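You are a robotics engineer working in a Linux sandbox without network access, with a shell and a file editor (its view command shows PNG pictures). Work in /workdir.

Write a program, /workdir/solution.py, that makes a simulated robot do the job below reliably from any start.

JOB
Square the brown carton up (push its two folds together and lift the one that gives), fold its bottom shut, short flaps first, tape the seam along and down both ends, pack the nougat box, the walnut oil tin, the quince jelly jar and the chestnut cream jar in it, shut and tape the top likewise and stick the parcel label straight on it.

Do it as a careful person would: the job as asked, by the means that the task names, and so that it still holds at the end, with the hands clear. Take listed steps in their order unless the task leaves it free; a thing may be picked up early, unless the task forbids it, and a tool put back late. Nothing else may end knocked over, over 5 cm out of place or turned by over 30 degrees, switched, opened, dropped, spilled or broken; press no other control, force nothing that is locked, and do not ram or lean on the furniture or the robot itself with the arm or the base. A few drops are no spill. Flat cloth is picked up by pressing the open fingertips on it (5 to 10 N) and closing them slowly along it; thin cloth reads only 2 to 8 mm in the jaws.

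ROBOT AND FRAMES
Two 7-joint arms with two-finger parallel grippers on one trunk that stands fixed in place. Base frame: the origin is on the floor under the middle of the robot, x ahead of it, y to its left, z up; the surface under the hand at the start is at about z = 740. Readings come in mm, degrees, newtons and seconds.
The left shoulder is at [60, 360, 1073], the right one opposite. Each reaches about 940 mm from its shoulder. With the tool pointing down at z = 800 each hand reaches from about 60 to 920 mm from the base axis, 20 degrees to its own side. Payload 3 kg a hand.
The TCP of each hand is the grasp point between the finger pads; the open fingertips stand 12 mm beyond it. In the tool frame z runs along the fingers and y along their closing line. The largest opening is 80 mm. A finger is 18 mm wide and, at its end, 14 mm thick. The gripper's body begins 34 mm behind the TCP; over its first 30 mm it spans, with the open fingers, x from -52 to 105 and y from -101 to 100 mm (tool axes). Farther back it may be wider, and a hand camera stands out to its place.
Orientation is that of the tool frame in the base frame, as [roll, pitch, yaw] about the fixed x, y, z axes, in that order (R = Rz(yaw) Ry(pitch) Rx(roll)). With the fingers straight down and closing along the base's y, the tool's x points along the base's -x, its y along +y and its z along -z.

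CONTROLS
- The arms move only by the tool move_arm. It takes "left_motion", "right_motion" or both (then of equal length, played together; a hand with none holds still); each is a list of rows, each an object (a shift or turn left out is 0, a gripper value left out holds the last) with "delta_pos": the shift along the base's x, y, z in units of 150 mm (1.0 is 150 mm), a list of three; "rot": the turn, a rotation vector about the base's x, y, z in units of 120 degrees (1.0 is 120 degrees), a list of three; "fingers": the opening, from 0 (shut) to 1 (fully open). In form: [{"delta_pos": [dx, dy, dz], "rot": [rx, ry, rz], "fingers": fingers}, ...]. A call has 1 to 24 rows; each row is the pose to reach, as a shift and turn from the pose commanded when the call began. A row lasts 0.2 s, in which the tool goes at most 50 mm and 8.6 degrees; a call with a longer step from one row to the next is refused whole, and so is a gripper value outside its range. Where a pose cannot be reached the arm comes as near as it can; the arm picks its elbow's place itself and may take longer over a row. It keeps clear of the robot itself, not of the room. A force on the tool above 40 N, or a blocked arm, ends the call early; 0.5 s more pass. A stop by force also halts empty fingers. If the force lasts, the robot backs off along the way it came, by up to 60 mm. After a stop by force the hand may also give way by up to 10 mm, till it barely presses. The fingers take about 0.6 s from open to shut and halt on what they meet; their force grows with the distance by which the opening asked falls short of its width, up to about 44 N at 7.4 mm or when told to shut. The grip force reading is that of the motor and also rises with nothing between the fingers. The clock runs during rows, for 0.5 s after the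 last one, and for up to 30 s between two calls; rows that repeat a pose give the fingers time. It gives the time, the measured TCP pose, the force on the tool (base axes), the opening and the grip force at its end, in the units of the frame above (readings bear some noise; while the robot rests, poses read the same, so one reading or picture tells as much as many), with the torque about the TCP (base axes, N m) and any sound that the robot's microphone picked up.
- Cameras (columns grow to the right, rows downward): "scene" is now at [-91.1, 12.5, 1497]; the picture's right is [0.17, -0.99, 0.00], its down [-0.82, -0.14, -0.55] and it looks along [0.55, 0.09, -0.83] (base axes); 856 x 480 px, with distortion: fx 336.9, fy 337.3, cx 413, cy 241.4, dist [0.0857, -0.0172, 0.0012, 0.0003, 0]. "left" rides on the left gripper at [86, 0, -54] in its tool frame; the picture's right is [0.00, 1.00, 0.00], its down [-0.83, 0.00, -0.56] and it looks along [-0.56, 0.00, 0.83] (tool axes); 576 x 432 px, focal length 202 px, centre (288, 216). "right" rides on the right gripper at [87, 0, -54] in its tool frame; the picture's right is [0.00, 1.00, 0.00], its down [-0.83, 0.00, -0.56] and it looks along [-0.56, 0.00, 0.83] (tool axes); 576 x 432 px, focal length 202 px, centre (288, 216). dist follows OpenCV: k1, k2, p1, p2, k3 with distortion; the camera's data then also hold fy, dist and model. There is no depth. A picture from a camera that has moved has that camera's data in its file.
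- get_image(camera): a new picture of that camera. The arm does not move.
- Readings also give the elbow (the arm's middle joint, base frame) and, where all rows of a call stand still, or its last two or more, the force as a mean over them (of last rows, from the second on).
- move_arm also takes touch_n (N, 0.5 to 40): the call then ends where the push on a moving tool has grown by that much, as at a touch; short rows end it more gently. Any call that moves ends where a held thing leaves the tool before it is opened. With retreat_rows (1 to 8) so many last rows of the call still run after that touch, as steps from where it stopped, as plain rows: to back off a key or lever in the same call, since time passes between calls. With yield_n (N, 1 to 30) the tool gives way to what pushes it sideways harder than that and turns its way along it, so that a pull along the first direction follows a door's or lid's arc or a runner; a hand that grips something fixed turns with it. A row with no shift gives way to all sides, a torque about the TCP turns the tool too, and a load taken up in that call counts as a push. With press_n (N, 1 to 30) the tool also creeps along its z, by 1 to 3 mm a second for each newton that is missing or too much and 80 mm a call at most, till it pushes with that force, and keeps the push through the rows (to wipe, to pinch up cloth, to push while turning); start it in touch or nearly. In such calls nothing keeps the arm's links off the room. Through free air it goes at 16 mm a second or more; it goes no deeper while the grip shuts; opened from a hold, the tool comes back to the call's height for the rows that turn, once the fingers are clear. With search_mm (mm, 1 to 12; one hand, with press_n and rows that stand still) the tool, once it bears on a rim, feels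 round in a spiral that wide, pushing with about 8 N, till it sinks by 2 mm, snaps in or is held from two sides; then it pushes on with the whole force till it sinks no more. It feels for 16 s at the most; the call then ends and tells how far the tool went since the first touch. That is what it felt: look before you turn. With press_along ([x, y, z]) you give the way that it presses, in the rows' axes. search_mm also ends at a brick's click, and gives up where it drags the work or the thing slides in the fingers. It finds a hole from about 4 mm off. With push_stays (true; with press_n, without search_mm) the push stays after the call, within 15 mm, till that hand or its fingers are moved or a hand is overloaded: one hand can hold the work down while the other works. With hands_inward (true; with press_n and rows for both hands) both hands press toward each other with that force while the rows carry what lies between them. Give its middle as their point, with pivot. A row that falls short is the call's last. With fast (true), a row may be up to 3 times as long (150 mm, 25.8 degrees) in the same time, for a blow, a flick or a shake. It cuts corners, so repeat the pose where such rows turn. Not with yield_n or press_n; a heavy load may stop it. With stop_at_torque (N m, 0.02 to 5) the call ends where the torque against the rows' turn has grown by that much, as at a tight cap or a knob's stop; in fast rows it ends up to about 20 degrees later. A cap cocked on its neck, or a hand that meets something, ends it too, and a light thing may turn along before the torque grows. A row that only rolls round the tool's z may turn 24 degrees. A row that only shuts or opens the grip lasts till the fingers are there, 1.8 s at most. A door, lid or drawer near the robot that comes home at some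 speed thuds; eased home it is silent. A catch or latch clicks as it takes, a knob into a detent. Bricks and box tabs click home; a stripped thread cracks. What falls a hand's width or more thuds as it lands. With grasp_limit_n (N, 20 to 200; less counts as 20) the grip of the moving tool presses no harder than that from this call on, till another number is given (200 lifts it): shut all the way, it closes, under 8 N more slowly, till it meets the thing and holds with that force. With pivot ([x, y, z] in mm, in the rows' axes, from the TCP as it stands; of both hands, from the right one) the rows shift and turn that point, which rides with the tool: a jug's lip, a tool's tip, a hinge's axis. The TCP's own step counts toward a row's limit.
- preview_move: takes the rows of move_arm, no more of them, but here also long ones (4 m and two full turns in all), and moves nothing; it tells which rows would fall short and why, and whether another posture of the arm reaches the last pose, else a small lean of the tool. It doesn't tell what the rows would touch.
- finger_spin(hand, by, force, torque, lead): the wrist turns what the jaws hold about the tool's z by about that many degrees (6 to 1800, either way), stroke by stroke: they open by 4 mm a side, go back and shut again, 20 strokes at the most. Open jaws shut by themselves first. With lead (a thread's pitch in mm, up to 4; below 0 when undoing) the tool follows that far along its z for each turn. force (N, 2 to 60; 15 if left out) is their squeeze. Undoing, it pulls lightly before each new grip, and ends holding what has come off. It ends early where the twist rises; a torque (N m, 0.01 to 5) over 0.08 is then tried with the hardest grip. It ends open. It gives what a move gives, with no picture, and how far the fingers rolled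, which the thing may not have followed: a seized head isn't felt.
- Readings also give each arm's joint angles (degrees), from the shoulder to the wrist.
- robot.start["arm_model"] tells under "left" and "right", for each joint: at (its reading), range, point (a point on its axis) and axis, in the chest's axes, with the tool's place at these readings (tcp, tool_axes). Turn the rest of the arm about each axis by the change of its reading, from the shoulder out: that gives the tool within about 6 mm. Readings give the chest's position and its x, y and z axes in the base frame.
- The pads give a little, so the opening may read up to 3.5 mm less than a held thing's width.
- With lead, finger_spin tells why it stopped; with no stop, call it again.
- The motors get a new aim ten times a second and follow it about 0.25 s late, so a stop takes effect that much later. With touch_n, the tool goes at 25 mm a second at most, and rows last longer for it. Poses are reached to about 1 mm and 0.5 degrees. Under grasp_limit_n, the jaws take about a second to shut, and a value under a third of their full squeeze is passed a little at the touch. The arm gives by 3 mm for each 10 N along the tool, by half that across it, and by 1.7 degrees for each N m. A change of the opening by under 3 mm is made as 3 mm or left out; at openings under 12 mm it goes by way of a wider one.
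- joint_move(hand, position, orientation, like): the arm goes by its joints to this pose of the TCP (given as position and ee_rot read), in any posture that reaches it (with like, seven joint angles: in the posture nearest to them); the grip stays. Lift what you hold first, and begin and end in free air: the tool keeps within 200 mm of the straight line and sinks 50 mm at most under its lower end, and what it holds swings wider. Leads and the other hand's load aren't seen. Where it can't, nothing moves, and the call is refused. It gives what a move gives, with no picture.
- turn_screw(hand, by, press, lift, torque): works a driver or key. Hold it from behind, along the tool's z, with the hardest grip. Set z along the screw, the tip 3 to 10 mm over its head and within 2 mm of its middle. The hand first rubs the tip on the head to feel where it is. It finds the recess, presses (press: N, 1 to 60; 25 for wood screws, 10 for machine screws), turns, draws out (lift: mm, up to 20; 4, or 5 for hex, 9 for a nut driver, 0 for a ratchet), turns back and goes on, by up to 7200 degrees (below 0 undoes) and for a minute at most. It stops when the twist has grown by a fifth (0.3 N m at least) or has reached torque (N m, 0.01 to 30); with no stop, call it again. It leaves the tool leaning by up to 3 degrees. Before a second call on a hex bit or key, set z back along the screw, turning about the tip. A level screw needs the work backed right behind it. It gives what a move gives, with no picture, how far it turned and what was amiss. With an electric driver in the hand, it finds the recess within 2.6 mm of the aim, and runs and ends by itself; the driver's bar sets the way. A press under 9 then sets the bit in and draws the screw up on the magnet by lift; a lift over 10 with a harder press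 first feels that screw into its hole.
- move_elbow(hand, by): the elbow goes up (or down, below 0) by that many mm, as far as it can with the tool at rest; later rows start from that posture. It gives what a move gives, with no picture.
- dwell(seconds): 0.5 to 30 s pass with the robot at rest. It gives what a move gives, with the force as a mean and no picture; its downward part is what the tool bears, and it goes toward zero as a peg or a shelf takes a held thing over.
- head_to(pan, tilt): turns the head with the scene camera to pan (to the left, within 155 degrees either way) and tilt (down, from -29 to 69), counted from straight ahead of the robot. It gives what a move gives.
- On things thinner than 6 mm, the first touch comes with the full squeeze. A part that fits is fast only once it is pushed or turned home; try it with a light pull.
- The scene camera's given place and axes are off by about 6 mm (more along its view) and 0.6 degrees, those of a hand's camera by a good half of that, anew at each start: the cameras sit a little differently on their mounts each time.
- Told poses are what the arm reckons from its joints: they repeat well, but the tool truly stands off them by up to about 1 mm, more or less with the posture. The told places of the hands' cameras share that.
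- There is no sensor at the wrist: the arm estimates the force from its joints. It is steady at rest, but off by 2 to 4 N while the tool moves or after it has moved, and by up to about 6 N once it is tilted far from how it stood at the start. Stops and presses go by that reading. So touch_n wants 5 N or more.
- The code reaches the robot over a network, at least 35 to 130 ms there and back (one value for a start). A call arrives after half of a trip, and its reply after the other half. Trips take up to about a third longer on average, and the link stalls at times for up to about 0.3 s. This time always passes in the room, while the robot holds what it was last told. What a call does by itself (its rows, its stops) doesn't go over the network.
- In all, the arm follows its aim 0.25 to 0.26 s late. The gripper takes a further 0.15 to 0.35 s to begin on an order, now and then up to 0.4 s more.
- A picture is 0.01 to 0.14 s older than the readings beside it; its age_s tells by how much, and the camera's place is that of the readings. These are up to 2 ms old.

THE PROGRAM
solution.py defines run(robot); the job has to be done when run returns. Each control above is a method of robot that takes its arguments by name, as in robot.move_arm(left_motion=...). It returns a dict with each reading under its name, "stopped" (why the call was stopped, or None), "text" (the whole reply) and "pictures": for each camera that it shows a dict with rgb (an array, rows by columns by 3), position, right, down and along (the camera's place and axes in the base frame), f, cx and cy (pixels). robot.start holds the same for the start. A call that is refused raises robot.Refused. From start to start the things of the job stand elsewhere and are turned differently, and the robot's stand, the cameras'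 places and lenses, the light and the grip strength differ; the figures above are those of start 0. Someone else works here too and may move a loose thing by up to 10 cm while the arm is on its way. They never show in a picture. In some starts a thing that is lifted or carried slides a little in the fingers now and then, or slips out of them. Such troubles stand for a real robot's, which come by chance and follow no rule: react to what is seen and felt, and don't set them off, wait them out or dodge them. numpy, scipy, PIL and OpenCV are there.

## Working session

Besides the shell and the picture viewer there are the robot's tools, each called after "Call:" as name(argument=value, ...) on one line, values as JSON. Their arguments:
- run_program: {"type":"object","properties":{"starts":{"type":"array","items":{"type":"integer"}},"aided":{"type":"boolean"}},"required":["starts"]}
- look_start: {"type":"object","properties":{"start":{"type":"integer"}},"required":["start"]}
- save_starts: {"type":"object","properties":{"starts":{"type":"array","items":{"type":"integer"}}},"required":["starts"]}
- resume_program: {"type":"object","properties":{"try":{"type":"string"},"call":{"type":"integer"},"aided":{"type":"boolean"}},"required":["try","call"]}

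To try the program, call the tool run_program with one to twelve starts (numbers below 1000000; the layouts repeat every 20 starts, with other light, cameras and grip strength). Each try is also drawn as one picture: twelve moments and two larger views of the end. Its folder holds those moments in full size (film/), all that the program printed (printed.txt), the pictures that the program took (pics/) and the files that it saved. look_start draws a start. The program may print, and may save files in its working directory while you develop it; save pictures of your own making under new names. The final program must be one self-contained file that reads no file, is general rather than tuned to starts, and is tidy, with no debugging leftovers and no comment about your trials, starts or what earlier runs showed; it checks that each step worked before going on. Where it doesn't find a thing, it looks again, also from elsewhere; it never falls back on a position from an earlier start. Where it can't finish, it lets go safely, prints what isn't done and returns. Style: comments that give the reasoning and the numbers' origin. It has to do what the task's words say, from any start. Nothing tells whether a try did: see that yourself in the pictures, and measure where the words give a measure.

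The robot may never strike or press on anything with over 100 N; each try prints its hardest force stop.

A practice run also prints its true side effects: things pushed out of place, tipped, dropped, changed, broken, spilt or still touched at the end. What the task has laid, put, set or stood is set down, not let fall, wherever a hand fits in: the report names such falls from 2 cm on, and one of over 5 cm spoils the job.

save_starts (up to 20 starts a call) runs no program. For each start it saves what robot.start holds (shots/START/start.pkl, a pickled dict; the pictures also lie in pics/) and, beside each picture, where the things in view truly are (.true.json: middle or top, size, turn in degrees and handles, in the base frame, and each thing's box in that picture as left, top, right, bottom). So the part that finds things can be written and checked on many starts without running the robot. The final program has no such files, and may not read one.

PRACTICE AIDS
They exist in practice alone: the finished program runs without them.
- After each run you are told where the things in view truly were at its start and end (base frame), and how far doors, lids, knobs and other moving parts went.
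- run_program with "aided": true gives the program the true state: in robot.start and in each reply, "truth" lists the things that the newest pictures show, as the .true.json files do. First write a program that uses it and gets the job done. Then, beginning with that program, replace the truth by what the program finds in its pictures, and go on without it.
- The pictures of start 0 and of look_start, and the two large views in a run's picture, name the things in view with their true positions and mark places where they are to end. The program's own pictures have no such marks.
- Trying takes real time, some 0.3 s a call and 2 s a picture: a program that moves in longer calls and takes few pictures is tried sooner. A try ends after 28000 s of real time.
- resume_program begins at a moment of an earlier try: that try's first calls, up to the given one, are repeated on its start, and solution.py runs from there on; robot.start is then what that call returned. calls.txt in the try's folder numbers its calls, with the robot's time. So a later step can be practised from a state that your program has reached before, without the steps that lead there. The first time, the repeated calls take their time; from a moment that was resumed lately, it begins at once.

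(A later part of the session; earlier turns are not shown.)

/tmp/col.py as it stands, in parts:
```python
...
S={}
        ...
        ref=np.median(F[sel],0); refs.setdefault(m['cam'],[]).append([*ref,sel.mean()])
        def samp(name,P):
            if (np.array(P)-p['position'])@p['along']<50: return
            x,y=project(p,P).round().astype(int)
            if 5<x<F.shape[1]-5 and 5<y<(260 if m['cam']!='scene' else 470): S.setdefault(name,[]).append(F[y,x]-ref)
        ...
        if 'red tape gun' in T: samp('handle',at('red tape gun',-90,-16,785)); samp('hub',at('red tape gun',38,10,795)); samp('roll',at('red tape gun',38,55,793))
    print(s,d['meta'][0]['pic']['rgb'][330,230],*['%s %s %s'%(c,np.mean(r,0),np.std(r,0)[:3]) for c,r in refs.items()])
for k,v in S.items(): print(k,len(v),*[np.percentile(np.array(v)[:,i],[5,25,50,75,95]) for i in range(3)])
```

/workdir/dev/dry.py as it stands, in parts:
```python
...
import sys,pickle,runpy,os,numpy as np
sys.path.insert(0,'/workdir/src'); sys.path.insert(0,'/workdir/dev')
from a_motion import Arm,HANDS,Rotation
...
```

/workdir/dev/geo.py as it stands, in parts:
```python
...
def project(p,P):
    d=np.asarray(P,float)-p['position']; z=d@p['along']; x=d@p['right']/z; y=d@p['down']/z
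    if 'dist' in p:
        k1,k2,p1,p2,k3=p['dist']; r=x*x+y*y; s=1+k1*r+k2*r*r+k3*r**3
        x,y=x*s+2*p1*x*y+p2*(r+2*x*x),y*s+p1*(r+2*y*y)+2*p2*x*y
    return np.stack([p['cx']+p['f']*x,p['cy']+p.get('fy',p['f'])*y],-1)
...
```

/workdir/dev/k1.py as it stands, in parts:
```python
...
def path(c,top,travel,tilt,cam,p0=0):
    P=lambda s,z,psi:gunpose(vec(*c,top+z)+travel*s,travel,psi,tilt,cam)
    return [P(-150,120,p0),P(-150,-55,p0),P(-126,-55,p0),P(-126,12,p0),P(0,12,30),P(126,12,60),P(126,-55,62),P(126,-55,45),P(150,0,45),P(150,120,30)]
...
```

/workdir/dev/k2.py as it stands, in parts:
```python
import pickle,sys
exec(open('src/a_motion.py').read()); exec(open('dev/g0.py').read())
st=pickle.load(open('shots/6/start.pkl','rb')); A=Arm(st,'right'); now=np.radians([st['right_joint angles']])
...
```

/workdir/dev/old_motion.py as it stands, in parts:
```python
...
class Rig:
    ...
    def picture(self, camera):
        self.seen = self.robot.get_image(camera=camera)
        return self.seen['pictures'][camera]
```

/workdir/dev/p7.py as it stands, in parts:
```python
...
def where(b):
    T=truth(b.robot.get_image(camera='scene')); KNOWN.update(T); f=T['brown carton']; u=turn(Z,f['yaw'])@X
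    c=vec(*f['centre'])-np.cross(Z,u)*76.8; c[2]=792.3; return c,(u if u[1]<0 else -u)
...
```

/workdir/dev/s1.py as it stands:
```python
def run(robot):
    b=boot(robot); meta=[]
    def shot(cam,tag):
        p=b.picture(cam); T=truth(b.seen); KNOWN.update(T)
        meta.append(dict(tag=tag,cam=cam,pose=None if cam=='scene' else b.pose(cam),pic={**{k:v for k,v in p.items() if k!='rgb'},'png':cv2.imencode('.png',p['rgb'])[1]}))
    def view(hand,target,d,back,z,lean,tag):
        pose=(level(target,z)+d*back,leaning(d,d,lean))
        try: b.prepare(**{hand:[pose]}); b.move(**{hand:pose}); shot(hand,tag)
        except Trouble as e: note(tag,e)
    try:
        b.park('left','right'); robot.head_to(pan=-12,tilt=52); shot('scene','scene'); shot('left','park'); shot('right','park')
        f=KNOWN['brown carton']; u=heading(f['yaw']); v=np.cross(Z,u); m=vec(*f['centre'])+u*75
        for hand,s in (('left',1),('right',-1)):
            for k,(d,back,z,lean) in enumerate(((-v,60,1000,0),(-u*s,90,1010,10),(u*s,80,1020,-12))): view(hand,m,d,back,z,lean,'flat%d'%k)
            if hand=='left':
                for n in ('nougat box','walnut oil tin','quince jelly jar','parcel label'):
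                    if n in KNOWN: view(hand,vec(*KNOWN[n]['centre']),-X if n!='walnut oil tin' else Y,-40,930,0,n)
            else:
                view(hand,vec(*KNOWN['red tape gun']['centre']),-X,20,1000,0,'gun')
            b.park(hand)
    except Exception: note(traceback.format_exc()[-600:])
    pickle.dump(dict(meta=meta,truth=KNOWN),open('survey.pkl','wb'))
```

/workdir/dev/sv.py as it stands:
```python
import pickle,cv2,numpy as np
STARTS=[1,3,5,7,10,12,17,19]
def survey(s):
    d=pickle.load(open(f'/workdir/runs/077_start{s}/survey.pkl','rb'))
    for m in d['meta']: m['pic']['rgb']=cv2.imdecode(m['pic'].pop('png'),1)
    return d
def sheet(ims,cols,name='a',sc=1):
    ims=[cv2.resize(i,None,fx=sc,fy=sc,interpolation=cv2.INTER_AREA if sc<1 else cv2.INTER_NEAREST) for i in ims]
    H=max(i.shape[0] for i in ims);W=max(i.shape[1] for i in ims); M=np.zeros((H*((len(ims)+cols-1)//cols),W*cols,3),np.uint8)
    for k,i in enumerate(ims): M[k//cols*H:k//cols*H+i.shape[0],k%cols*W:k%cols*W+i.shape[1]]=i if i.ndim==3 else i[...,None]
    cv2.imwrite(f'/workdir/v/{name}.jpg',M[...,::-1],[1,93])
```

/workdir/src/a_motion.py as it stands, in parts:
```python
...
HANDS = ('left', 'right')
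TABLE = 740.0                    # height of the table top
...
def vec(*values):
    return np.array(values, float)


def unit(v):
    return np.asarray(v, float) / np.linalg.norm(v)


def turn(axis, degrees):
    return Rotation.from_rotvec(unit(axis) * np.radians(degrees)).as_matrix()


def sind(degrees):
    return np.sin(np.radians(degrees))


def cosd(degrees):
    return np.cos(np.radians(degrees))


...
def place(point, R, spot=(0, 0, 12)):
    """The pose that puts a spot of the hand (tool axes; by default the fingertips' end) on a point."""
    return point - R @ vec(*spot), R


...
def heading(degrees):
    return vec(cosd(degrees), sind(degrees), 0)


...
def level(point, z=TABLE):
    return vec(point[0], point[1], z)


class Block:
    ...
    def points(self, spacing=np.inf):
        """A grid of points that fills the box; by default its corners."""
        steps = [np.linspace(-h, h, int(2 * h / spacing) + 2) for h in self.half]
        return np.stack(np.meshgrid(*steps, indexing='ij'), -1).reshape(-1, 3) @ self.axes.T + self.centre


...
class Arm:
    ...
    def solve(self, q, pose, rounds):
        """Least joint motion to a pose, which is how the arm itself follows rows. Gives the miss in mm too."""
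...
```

```bash
cd /workdir && python3 - <<'E'
s=open('/tmp/col.py').read()
i=s.index("        sel="); j=s.index("        def samp")
s=s[:i]+'''        G=np.stack(np.meshgrid(np.arange(500,920,10.),np.arange(-650,450,10.),[740.]),-1).reshape(-1,3); G=G[(G-p['position'])@p['along']>100]
        uv=project(p,G).round().astype(int); ok=(uv[:,0]>=0)&(uv[:,0]<F.shape[1])&(uv[:,1]>=0)&(uv[:,1]<(480 if m['cam']=='scene' else 260)); f=F[uv[ok,1],uv[ok,0]]
        f=f[f[:,2]>np.median(f[:,2])-.4]; w=f[:,0]-f[:,1]; r=np.median(f[w<np.percentile(w,40)],0) if len(f) else np.zeros(3)
        refs.setdefault(m['cam'],[]).append(r); ref=refs[m['cam']][0]
        if m['tag'] in('scene','park'): S.setdefault('tablecool',[]).extend(f[w<np.percentile(w,60)][::20]-ref)
'''+s[j:]
s=s.replace("np.mean(r,0),np.std(r,0)[:3]","r[0],np.std(r,0)[:3]").replace("d['meta'][0]['pic']['rgb'][330,230],","")
open('/tmp/col.py','w').write(s)
E
python3 /tmp/col.py 2>&1 | grep -v -i -e warn -e "^  re"
```

```text
1 scene [-0.02 -0.08  4.43] [0. 0. 0.] left [-0.03 -0.09  4.48] [0.03 0.04 1.55] right [-0.01 -0.08  4.52] [0.03 0.02 0.2 ]
3 scene [-0.09 -0.02  4.69] [0. 0. 0.] left [-0.09 -0.02  4.78] [0.01 0.01 0.08] right [-0.07 -0.04  4.81] [0.   0.01 0.08]
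5 scene [-0.02 -0.09  4.58] [0. 0. 0.] left [-0.01 -0.1   4.67] [0.02 0.03 0.04] right [-0.09 -0.    4.63] [0. 0. 0.]
7 scene [ 0.01 -0.13  4.65] [0. 0. 0.] left [ 0.02 -0.15  4.68] [0.01 0.01 0.07] right [-0.01 -0.11  4.64] [0.01 0.01 0.06]
10 scene [-0.02 -0.06  4.42] [0. 0. 0.] left [-0.04 -0.03  4.74] [0. 0. 0.] right [-0.02 -0.04  4.69] [0. 0. 0.]
12 scene [-0.02 -0.04  4.66] [0. 0. 0.] left [-0.03 -0.08  4.74] [0.01 0.03 1.58] right [-0.05 -0.04  4.66] [0.01 0.01 0.07]
17 scene [-0.03 -0.12  4.46] [0. 0. 0.] left [ 0.   -0.13  4.54] [0.03 0.02 0.14] right [-0.01 -0.12  4.56] [0.03 0.02 0.21]
19 scene [-0.02 -0.07  4.69] [0. 0. 0.] left [ 0.1  -0.15  4.9 ] [0.01 0.01 0.02] right [ 0.01 -0.09  4.9 ] [0. 0. 0.]
tablecool 1915 [-0.03 -0.01  0.01  0.02  0.06] [-0.06 -0.03 -0.01  0.01  0.05] [-0.23 -0.09 -0.02  0.05  0.38]
carton 170 [0.28 0.3  0.31 0.32 0.33] [-0.41 -0.4  -0.38 -0.37 -0.32] [-0.13 -0.05  0.02  0.08  0.23]
red 26 [0.67 1.12 1.15 1.19 1.24] [-0.34 -0.27 -0.23 -0.18 -0.03] [-0.89 -0.8  -0.67 -0.62 -0.17]
nougat 28 [0.08 0.12 0.14 0.15 0.17] [-0.21 -0.17 -0.16 -0.13 -0.08] [0.31 0.46 0.55 0.61 0.75]
label 26 [0.09 0.1  0.11 0.12 0.14] [-0.17 -0.11 -0.09 -0.07 -0.06] [0.45 0.54 0.61 0.74 0.78]
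feeder 22 [0.04 0.06 0.06 0.08 0.11] [-0.16 -0.06 -0.04 -0.01 -0.  ] [-0.8  -0.73 -0.62 -0.52 -0.45]
handle 17 [0.77 1.02 1.05 1.1  1.14] [-0.35 -0.25 -0.19 -0.13 -0.08] [-0.86 -0.77 -0.67 -0.46 -0.33]
hub 17 [1.03 1.06 1.08 1.11 1.16] [-0.46 -0.43 -0.4  -0.32 -0.18] [-0.97 -0.84 -0.75 -0.59 -0.49]
roll 22 [0.48 0.51 0.53 0.54 0.6 ] [-1.08 -1.06 -0.98 -0.96 -0.74] [-0.38 -0.35 -0.23 -0.1   0.  ]
tin 33 [-0.18 -0.07  0.25  0.4   0.46] [-1.95 -1.64 -1.24 -0.74 -0.57] [-0.96 -0.63 -0.49 -0.13  0.16]
yellow 21 [0.19 0.22 0.24 0.27 0.29] [-0.8  -0.76 -0.71 -0.67 -0.57] [0.01 0.1  0.26 0.34 0.6 ]
```

```bash
cd /workdir && cat > src/b_sight.py <<'E'

# ------------------------------------------------------------------------------------------------------- sight
# A thing is found by its outline: its shape is a list of convex parts (arrays of corners), its colour a box in
# (log red/green, log blue/green, log green), counted from the table's colour so that light and cast drop out.
# The last number says how far from the box a colour still counts in part.

ANY = (-9, 9)
COLOURS = {
    'table': [((-0.08, 0.06), (-0.08, 0.1), (-0.45, 0.3), 0.2)],
    'card': [((0.25, 0.45), (-0.65, -0.3), ANY, 0.36), ((0.4, 0.62), (-1.4, -0.6), ANY, 0.36)],     # bare or taped
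    'tape': [((0.42, 0.75), (-1.6, -0.8), ANY, 0.4)],
    'red': [((0.9, 2.5), (-0.6, 0.2), ANY, 0.7)],
    'red lid': [((0.9, 2.5), (-0.6, 0.2), (-1.1, 9), 0.7), ((0.3, 0.9), (-0.12, 0.2), (-0.3, 9), 0.2)],  # or glare
    'yellow': [((0.12, 0.32), (-1.1, -0.55), (-0.1, 9), 0.4)],
    'green': [((-0.9, -0.18), (-1.3, -0.35), ANY, 0.35)],
    'paper': [((0.0, 0.2), (-0.25, 0.0), (0.4, 9), 0.35)],
    'dark': [((-0.15, 0.12), (-0.15, 0.25), (-9, -0.65), 0.4)],
}


class View:
    """A picture, freed of distortion, with its camera."""

    def __init__(self, name, picture):
        self.name, self.error = name, np.zeros(6)
        self.told = vec(*picture['position']), np.column_stack([picture[k] for k in ('right', 'down', 'along')])
        self.focal, self.centre = vec(picture['f'], picture.get('fy', picture['f'])), vec(picture['cx'], picture['cy'])
        rgb = np.asarray(picture['rgb'], np.float32)
        if 'dist' in picture:
            lens = np.array([[self.focal[0], 0, self.centre[0]], [0, self.focal[1], self.centre[1]], [0, 0, 1]])
            rgb = cv2.undistort(rgb, lens, vec(*picture['dist']))
        self.clear = (rgb.max(2) > 0).astype(np.float32)
        if name in HANDS:
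            self.clear[268:] = 0                            # the hand's own fingers begin at this row
        logs = np.log(cv2.GaussianBlur(rgb, (0, 0), 0.7) + 4)
        self.tones = np.dstack([logs[..., 0] - logs[..., 1], logs[..., 2] - logs[..., 1], logs[..., 1]])
        self.rgb, self.masks = rgb, {}

    def camera(self, error=None):
        """The camera's place and axes, corrected by a shift (mm) and a turn (degrees) in its own axes."""
        error, (position, axes) = self.error if error is None else error, self.told
        return position + axes @ error[:3], axes @ Rotation.from_rotvec(error[3:], degrees=True).as_matrix()

    def project(self, points, error=None):
        position, axes = self.camera(error)
        seen = (points - position) @ axes
        return seen[..., :2] / np.maximum(seen[..., 2:], 10) * self.focal + self.centre - 0.5

    def sample(self, image, pixels):
        return cv2.remap(image, pixels.astype(np.float32), None, cv2.INTER_LINEAR)

    def table_tone(self):
        """The table is the coolest colour in the stretch that it covers wherever it stands."""
        pixels = self.project(Plan(vec(700, -100, TABLE), (200, 550), 10).points)
        tones = self.sample(self.tones, pixels)[self.sample(self.clear, pixels) > 0.99]
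        tones = tones[tones[:, 2] > np.median(tones[:, 2]) - 0.4]
        warmth = tones[:, 0] - tones[:, 1]
        return np.median(tones[warmth < np.percentile(warmth, 40)], 0)

    def mask(self, colour):
        """How well each pixel fits a colour, from 0 to 1."""
        if colour not in self.masks:
            fits = []
            for *box, soft in COLOURS[colour]:
                low, high = np.float32(box).T
                off = np.linalg.norm(self.tones - np.clip(self.tones, low, high), axis=2)
                fits.append(np.clip(1 - off / soft, 0, 1))
            self.masks[colour] = np.max(fits, 0)
        return self.masks[colour]

    def edges(self, colour, pixels, parts, reach):
        """Where the picture has a colour's edge near the outline of projected parts.

        Gives the outline's points as mixes of the parts' corners, their outward normals, and how many pixels
        out the edge lies (nan where there is none).
        """
        firsts = np.cumsum([0] + [len(part) for part in parts])
        filled, mixes, normals = np.zeros(self.clear.shape, np.uint8), [], []
        for first, last in zip(firsts, firsts[1:]):
            hull = first + cv2.convexHull(np.float32(pixels[first:last]), returnPoints=False)[:, 0]
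            cv2.fillConvexPoly(filled, np.int32(np.round(pixels[hull] * 8)), 1, shift=3)
            for a, b in zip(hull, np.roll(hull, -1)):
                side = pixels[b] - pixels[a]
                count = min(int(np.linalg.norm(side) / 3 + 0.7), 60)
                for share in (np.arange(count) + 0.5) / max(count, 1):
                    mixes.append(np.zeros(len(pixels)))
                    mixes[-1][[a, b]] = 1 - share, share
                    normals.append(unit([side[1], -side[0]]))
        mixes, normals = np.reshape(mixes, (-1, len(pixels))), np.reshape(normals, (-1, 2))
        steps = np.arange(-reach - 2, reach + 2.1, 0.5)
        lines = (mixes @ pixels)[:, None] + normals[:, None] * steps[:, None]
        if not len(lines):
            return mixes, normals, np.zeros(0)
        outer = self.sample(filled, lines)[:, (steps >= 1.5) & (steps <= 3)].max(1) == 0
        use = outer & (self.sample(self.clear, lines).min(1) > 0.99)
        profiles = self.sample(self.mask(colour), lines)[use]
        drop = profiles[:, :-8] - profiles[:, 8:]           # over 2 pixels to either side
        slope = np.maximum(profiles[:, 3:-5] - profiles[:, 5:-3], 0)
        best = np.argmax((drop + slope) * (1 - 0.4 * np.abs(steps[4:-4]) / reach), 1)
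        weights = slope ** 2 * (np.abs(np.arange(drop.shape[1]) - best[:, None]) <= 4)
        offsets = weights @ steps[4:-4] / (weights.sum(1) + 1e-9)
        return mixes[use], normals[use], np.where(drop[np.arange(len(best)), best] > 0.35, offsets, np.nan)


class Plan:
    """A level grid round a point, on which pictures are laid out as seen from above."""

    def __init__(self, centre, reach, cell):
        xs, ys = (np.arange(-(r // cell), r // cell + 1) * cell for r in reach)
        self.points = centre + np.stack(np.meshgrid(xs, ys, [0], indexing='ij'), -1)[:, :, 0]
        self.centre, self.cell = centre, cell

    def of(self, view, colour):
        """From -1 (not that colour) to 1; 0 where the camera can't tell."""
        pixels = view.project(self.points)
        return (2 * view.sample(view.mask(colour), pixels) - 1) * view.sample(view.clear, pixels)

    def shadow(self, view, parts):
        """The cells that parts cover as a camera sees them."""
        eye, cells = view.camera()[0], np.zeros(self.points.shape[:2], np.uint8)
        for part in parts:
            flat = eye + (part - eye) * ((self.centre[2] - eye[2]) / np.minimum(part[:, 2:] - eye[2], -20))
            corners = (flat - self.points[0, 0])[:, 1::-1] / self.cell
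            cv2.fillConvexPoly(cells, cv2.convexHull(np.int32(np.round(corners * 8))), 1, shift=3)
        return cells


def put(parts, foot, yaw):
    """Parts given in a thing's own axes, with that thing standing at a place."""
    return [part @ turn(Z, yaw).T + level(foot) for part in parts]


def box(xs, ys, zs):
    return np.stack(np.meshgrid(xs, ys, zs, indexing='ij'), -1).reshape(-1, 3).astype(float)


def drum(x, y, radius, zs):
    return np.array([vec(x, y, z) + radius * heading(a) for z in zs for a in range(0, 360, 15)])


def search(views, shape, around, reach, yaws, allowed=None):
    """The place and yaw near a point at which a shape ({colour: parts}) fits best, and how well (up to 1).

    The shape's outline is slid over the plan view: inside it the colour counts for, just outside against.
    """
    corners = np.vstack([part for parts in shape.values() for part in parts])
    size = np.linalg.norm(corners[:, :2], axis=1).max()
    cell, height = np.clip(size / 30, 2, 5), corners[:, 2].mean()
    span = cell * ((size + np.ptp(corners[:, 2]) + 25) // cell)
    reach = cell * (np.broadcast_to(reach, 2) // cell)
    small, large, spots = (Plan(level(around, TABLE + height), r, cell) for r in
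                           ((span + 0.1,) * 2, reach + span + 0.1, reach + 0.1))
    plans = {(view, colour): large.of(view, colour) for view in views for colour in shape}
    veto = 0 if allowed is None else 9 * ~allowed(spots.points)
    best = (-np.inf, None, None)
    for yaw in yaws:
        score = 0
        for (view, colour), plan in plans.items():
            inside = small.shadow(view, put(shape[colour], around, yaw))
            rim = cv2.dilate(inside, np.ones((9, 9), np.uint8)) - inside
            score += cv2.matchTemplate(plan, np.float32(inside / inside.sum() - rim / max(rim.sum(), 1)), cv2.TM_CCORR)
        score = score / (2 * len(plans)) - veto
        if score.max() > best[0]:
            best = score.max(), level(spots.points[np.unravel_index(score.argmax(), score.shape)]), yaw
    return best[1], best[2], best[0]


def adjust(views, shape_of, start, doubt, errors_of=None, reaches=(8, 5, 3, 3)):
    """Draws a shape's outline onto the edges in the pictures by adjusting the numbers that it depends on.

    doubt says how far each number may be off. Gives the numbers and the share of the outline that was found.
    """
    def pixels_of(numbers):
        shape = shape_of(numbers)
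        return shape, {(view, colour): view.project(np.vstack(parts), errors_of and errors_of(numbers, view))
                       for view in views for colour, parts in shape.items()}

    start, doubt = vec(*start), vec(*doubt)
    numbers, found = start.copy(), 0
    for reach in reaches:
        shape, pixels = pixels_of(numbers)
        nudged = [pixels_of(numbers + nudge)[1] for nudge in np.diag(doubt * 0.01)]
        slopes, offsets = [], []
        for key, corners in pixels.items():
            mixes, normals, offset = key[0].edges(key[1], corners, shape[key[1]], reach)
            slopes.append(np.array([((mixes @ (n[key] - corners)) * normals).sum(1) * 100 for n in nudged]).T)
            offsets.append(offset)
        slopes, offsets = np.vstack(slopes), np.concatenate(offsets)
        seen, change = ~np.isnan(offsets), np.zeros(len(start))
        slopes, offsets, drift = slopes[seen], offsets[seen], (numbers - start) / doubt
        for scale in reach * vec(1, 0.5, 0.3, 0.2, 0.2):    # stray edges count less and less
            weighted = slopes.T / (1 + ((offsets - slopes @ change) / scale) ** 2) ** 2
            change = np.linalg.solve(weighted @ slopes + np.eye(len(start)), weighted @ offsets - drift)
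        numbers += change * doubt
        found = np.sum(np.abs(offsets - slopes @ change) < 1.2) / max(len(seen), 12)
    return numbers, found

E
cat > dev/vt.py <<'E'
"""offline vision bench"""
import sys,time,warnings; sys.path.insert(0,'/workdir/dev'); warnings.filterwarnings('ignore')
from sv import *
for f in ('a_motion','b_sight'): exec(compile(open(f'/workdir/src/{f}.py').read(),f,'exec'))
np.set_printoptions(precision=1,suppress=True,linewidth=170)
def views(s):
    d=survey(s); V=[]; ref={}
    for m in d['meta']:
        v=View(m['cam'],m['pic']); v.tag=m['tag']
        if m['cam'] not in ref: ref[m['cam']]=v.table_tone()
        v.tones-=np.float32(ref[m['cam']]); V.append(v)
    return V,d['truth']
def overlay(v,shape,k=2,pad=25,mask=None):
    im=np.uint8(np.clip(255*(v.rgb/255)**.8,0,255)) if mask is None else np.uint8(np.dstack([v.mask(mask)*255]*3))
    P=v.project(np.vstack([p for ps in shape.values() for p in ps])); lo=np.clip(P.min(0)-pad,0,[v.rgb.shape[1]-40,v.rgb.shape[0]-40]).astype(int); hi=np.clip(P.max(0)+pad,lo+40,v.rgb.shape[1::-1]).astype(int)
    im=cv2.resize(im[lo[1]:hi[1],lo[0]:hi[0]],None,fx=k,fy=k,interpolation=cv2.INTER_CUBIC)
    for c,parts in shape.items():
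        px=v.project(np.vstack(parts)); M,N,o=v.edges(c,px,parts,3)
        for q,e in zip(M@px,o): cv2.circle(im,tuple(np.int32(np.round(((q-lo+.5)*k-.5)*8))),6,(0,255,0) if abs(e)<1.2 else (255,0,255),-1,cv2.LINE_AA,3)
    return im
E
cat > /tmp/t1.py <<'E'
exec(open('/workdir/dev/vt.py').read())
def flat(e=0,si=3,li=3,sl=123,ll=127,skew=2,h=50.5):
    d=vec(cosd(skew),0,sind(skew)); A,B=vec(-110,0,3.5),vec(110,0,3.5); C,D=B+150*d,A+150*d; parts=[]
    for P,Q,long_ in ((A,B,1),(B,C,0),(C,D,1),(D,A,0)):
        t=unit(Q-P); n=np.cross(Y,t); L=np.linalg.norm(Q-P); M=np.array([t,Y,n]); i=li if long_ else si
        parts+=[P+box((-e,L+e),(-h,h),(0,3.5))@M,P+box((i,L-i),(-(ll if long_ else sl),ll if long_ else sl),(0,3.5))@M]
    return parts
for s in (1,3,7,12,17):
    V,T=views(s); t=T['brown carton']; t0=time.time()
    c,yaw,sc=search(V[:1],{'card':flat()},vec(500,-150,740),(300,300),range(-130,-49,4)); t1=time.time()
    W=[V[0]]+[v for v in V if v.tag.startswith('flat')]; cams=['scene','left','right']
    n,f=adjust(W,lambda n:{'card':put(flat(*n[21:]),n,n[2])},[*c[:2],yaw]+[0]*18+[0,3,3,123,127],[20,20,5]+[6,6,9,.6,.6,.6]+[3.5,3.5,3.5,.35,.35,.35]*2+[3]*5,lambda n,v:n[3+6*cams.index(v.name):][:6],(14,10,6,4,3,3))
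    print(s,'coarse',c[:2]-t['centre'][:2],yaw-t['yaw'],round(sc,2),'fine',n[:2]-t['centre'][:2],round(n[2]-t['yaw'],1),round(f,2),'dims',n[21:],'%.1f %.1fs'%(t1-t0,time.time()-t1)); print('    ',n[3:9],n[9:15],n[15:21])
    for v in V: v.error=n[3+6*cams.index(v.name):][:6]
    if s==3: sheet([overlay(v,{'card':put(flat(*n[21:]),n,n[2])},2 if v.name!='scene' else 3) for v in W[:4]],2)
E
python3 /tmp/t1.py
```

```text
1 coarse [-9.  2.] 0.0 0.89 fine [0.7 0.2] 0.1 0.96 dims [ -1.    4.9   4.8 122.2 125.4] 0.1 0.5s
     [ 1.1 -1.   4.5  0.3 -0.2 -0.3] [ 2.4  2.4  8.1 -0.1  0.5  0.1] [ 0.  -1.7  2.3 -0.5 -0.  -0.2]
3 coarse [ 11. -10.] 1.0 0.88 fine [1.2 1.9] -0.4 0.92 dims [  0.5   3.2   3.2 123.  125.8] 0.1 0.6s
     [-1.6  2.5 10.1 -0.4 -0.4 -0.2] [-1.2  1.5  1.2  0.4 -0.3  0.2] [-0.1  0.8  5.2 -0.1  0.2 -0.1]
7 coarse [-1.  5.] -2.0 0.93 fine [ 1.  -0.4] -1.0 0.91 dims [  1.6   2.2   2.3 124.1 126.9] 0.1 0.6s
     [2.9 1.6 0.1 0.3 0.  0.2] [ 3.5  0.2 -9.1  0.5 -0.9  0.6] [-0.9 -3.2 -1.7  0.1 -0.6  0.5]
12 coarse [9. 7.] 1.0 0.94 fine [ 2.9 -1.1] -0.7 0.96 dims [  1.8   2.1   2.1 124.3 127.5] 0.1 0.5s
     [ 4.1  7.1 -4.9  0.1  0.4  1. ] [ 8.9  1.8 -4.7  0.1 -0.9  0.6] [ 2.  -1.  -0.4 -0.  -0.8  0.9]
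17 coarse [-25. -12.] -1.0 0.89 fine [2.2 2.1] 0.8 0.91 dims [ -1.3   5.3   5.3 121.8 124.8] 0.1 0.5s
     [-0.6 -4.6 20.8  0.9 -1.  -0.5] [-0.7 -3.4 -0.4  0.1  0.1 -0.5] [-6.3  0.3  6.1 -0.4  0.8 -1. ]
```

View /workdir/v/a.jpg

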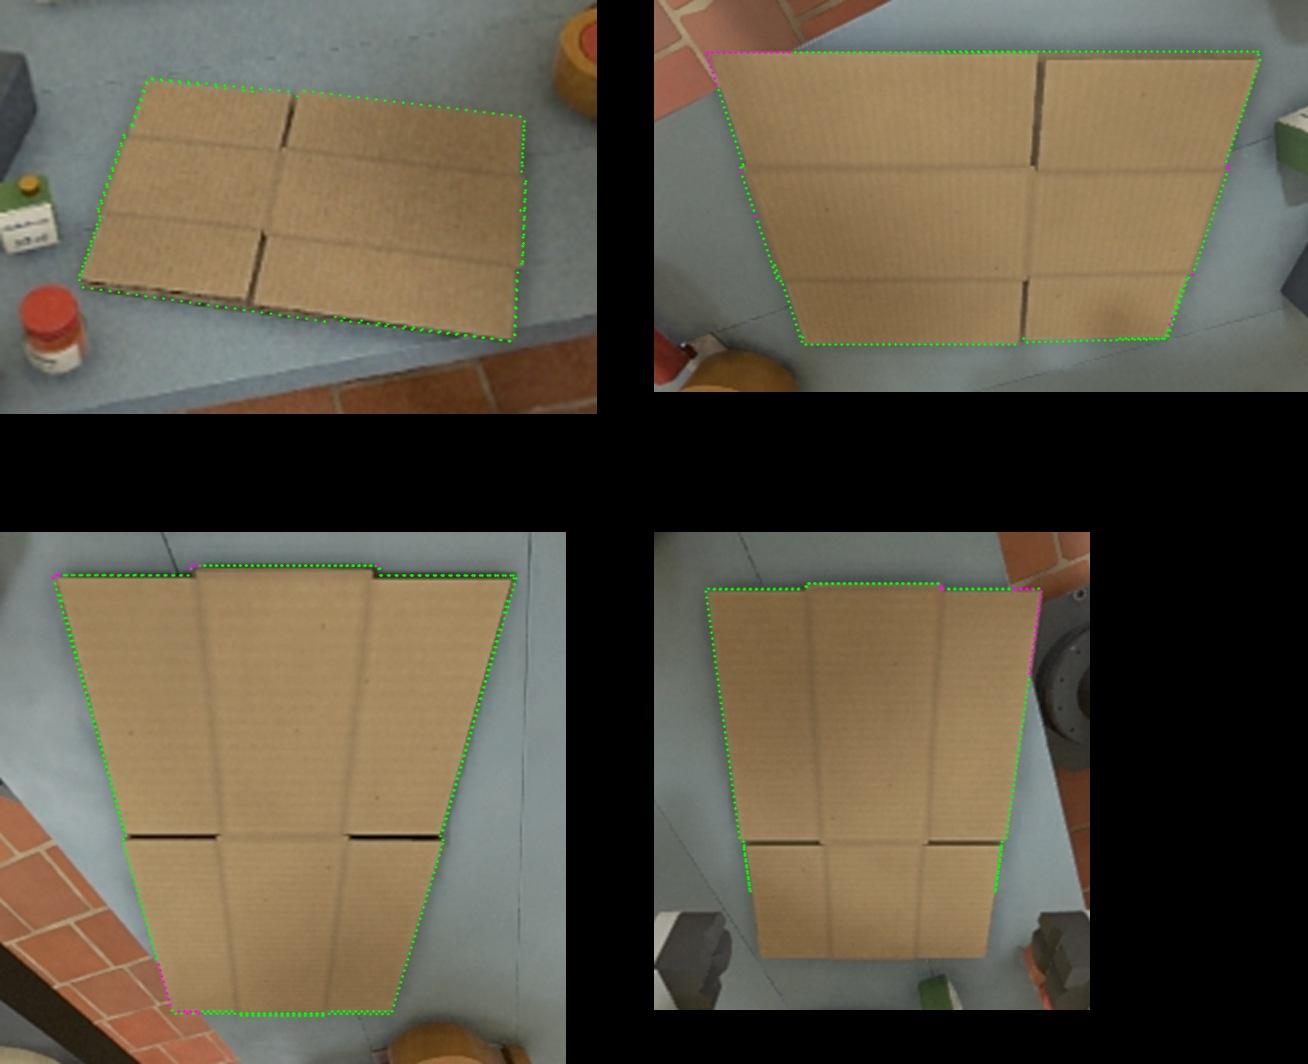

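```bash
cd /workdir && ls dev src && wc -l src/* dev/*.py
```

```text
dev:
aid.py
arm.py
dry.py
e1.py
e10.py
e10b.py
e11.py
e12.py
e13.py
e14.py
e15.py
e16.py
e17.py
e18.py
e1b.py
e2.py
e3.py
e4.py
e5.py
e6.py
e7.py
e8.py
e9.py
f1.py
f2.py
f3.py
f4.py
f5.py
f6.py
f7.py
f8.py
fitself.py
g0.py
geo.py
h1.py
h2.py
h3.py
h4.py
h5.py
h6.py
h7.py
h8.py
k1.py
k2.py
kin.py
lay.py
lg
lg2
lib0.py
m.py
mk
old_motion.py
p1.py
p2.py
p3.py
p4.py
p5.py
p6.py
p7.py
q1.py
rs
s1.py
show
sv.py
vt.py

src:
a_motion.py
b_sight.py
   387 src/a_motion.py
   197 src/b_sight.py
    64 dev/aid.py
    23 dev/arm.py
    36 dev/dry.py
    21 dev/e1.py
    36 dev/e10.py
    26 dev/e10b.py
    42 dev/e11.py
    22 dev/e12.py
    58 dev/e13.py
    45 dev/e14.py
    47 dev/e15.py
    48 dev/e16.py
    55 dev/e17.py
    13 dev/e18.py
    10 dev/e1b.py
    23 dev/e2.py
    34 dev/e3.py
    19 dev/e4.py
    18 dev/e5.py
    28 dev/e6.py
    16 dev/e7.py
    15 dev/e8.py
    35 dev/e9.py
    10 dev/f1.py
    23 dev/f2.py
    16 dev/f3.py
    20 dev/f4.py
    16 dev/f5.py
    15 dev/f6.py
    17 dev/f7.py
    30 dev/f8.py
    35 dev/fitself.py
     9 dev/g0.py
    24 dev/geo.py
    19 dev/h1.py
    11 dev/h2.py
    20 dev/h3.py
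    16 dev/h4.py
    23 dev/h5.py
    18 dev/h6.py
    16 dev/h7.py
    19 dev/h8.py
    23 dev/k1.py
    18 dev/k2.py
    31 dev/kin.py
    13 dev/lay.py
    91 dev/lib0.py
    21 dev/m.py
   274 dev/old_motion.py
    29 dev/p1.py
    23 dev/p2.py
    39 dev/p3.py
    66 dev/p4.py
    53 dev/p5.py
    61 dev/p6.py
    45 dev/p7.py
    18 dev/q1.py
    22 dev/s1.py
    11 dev/sv.py
    20 dev/vt.py
  2533 total
```

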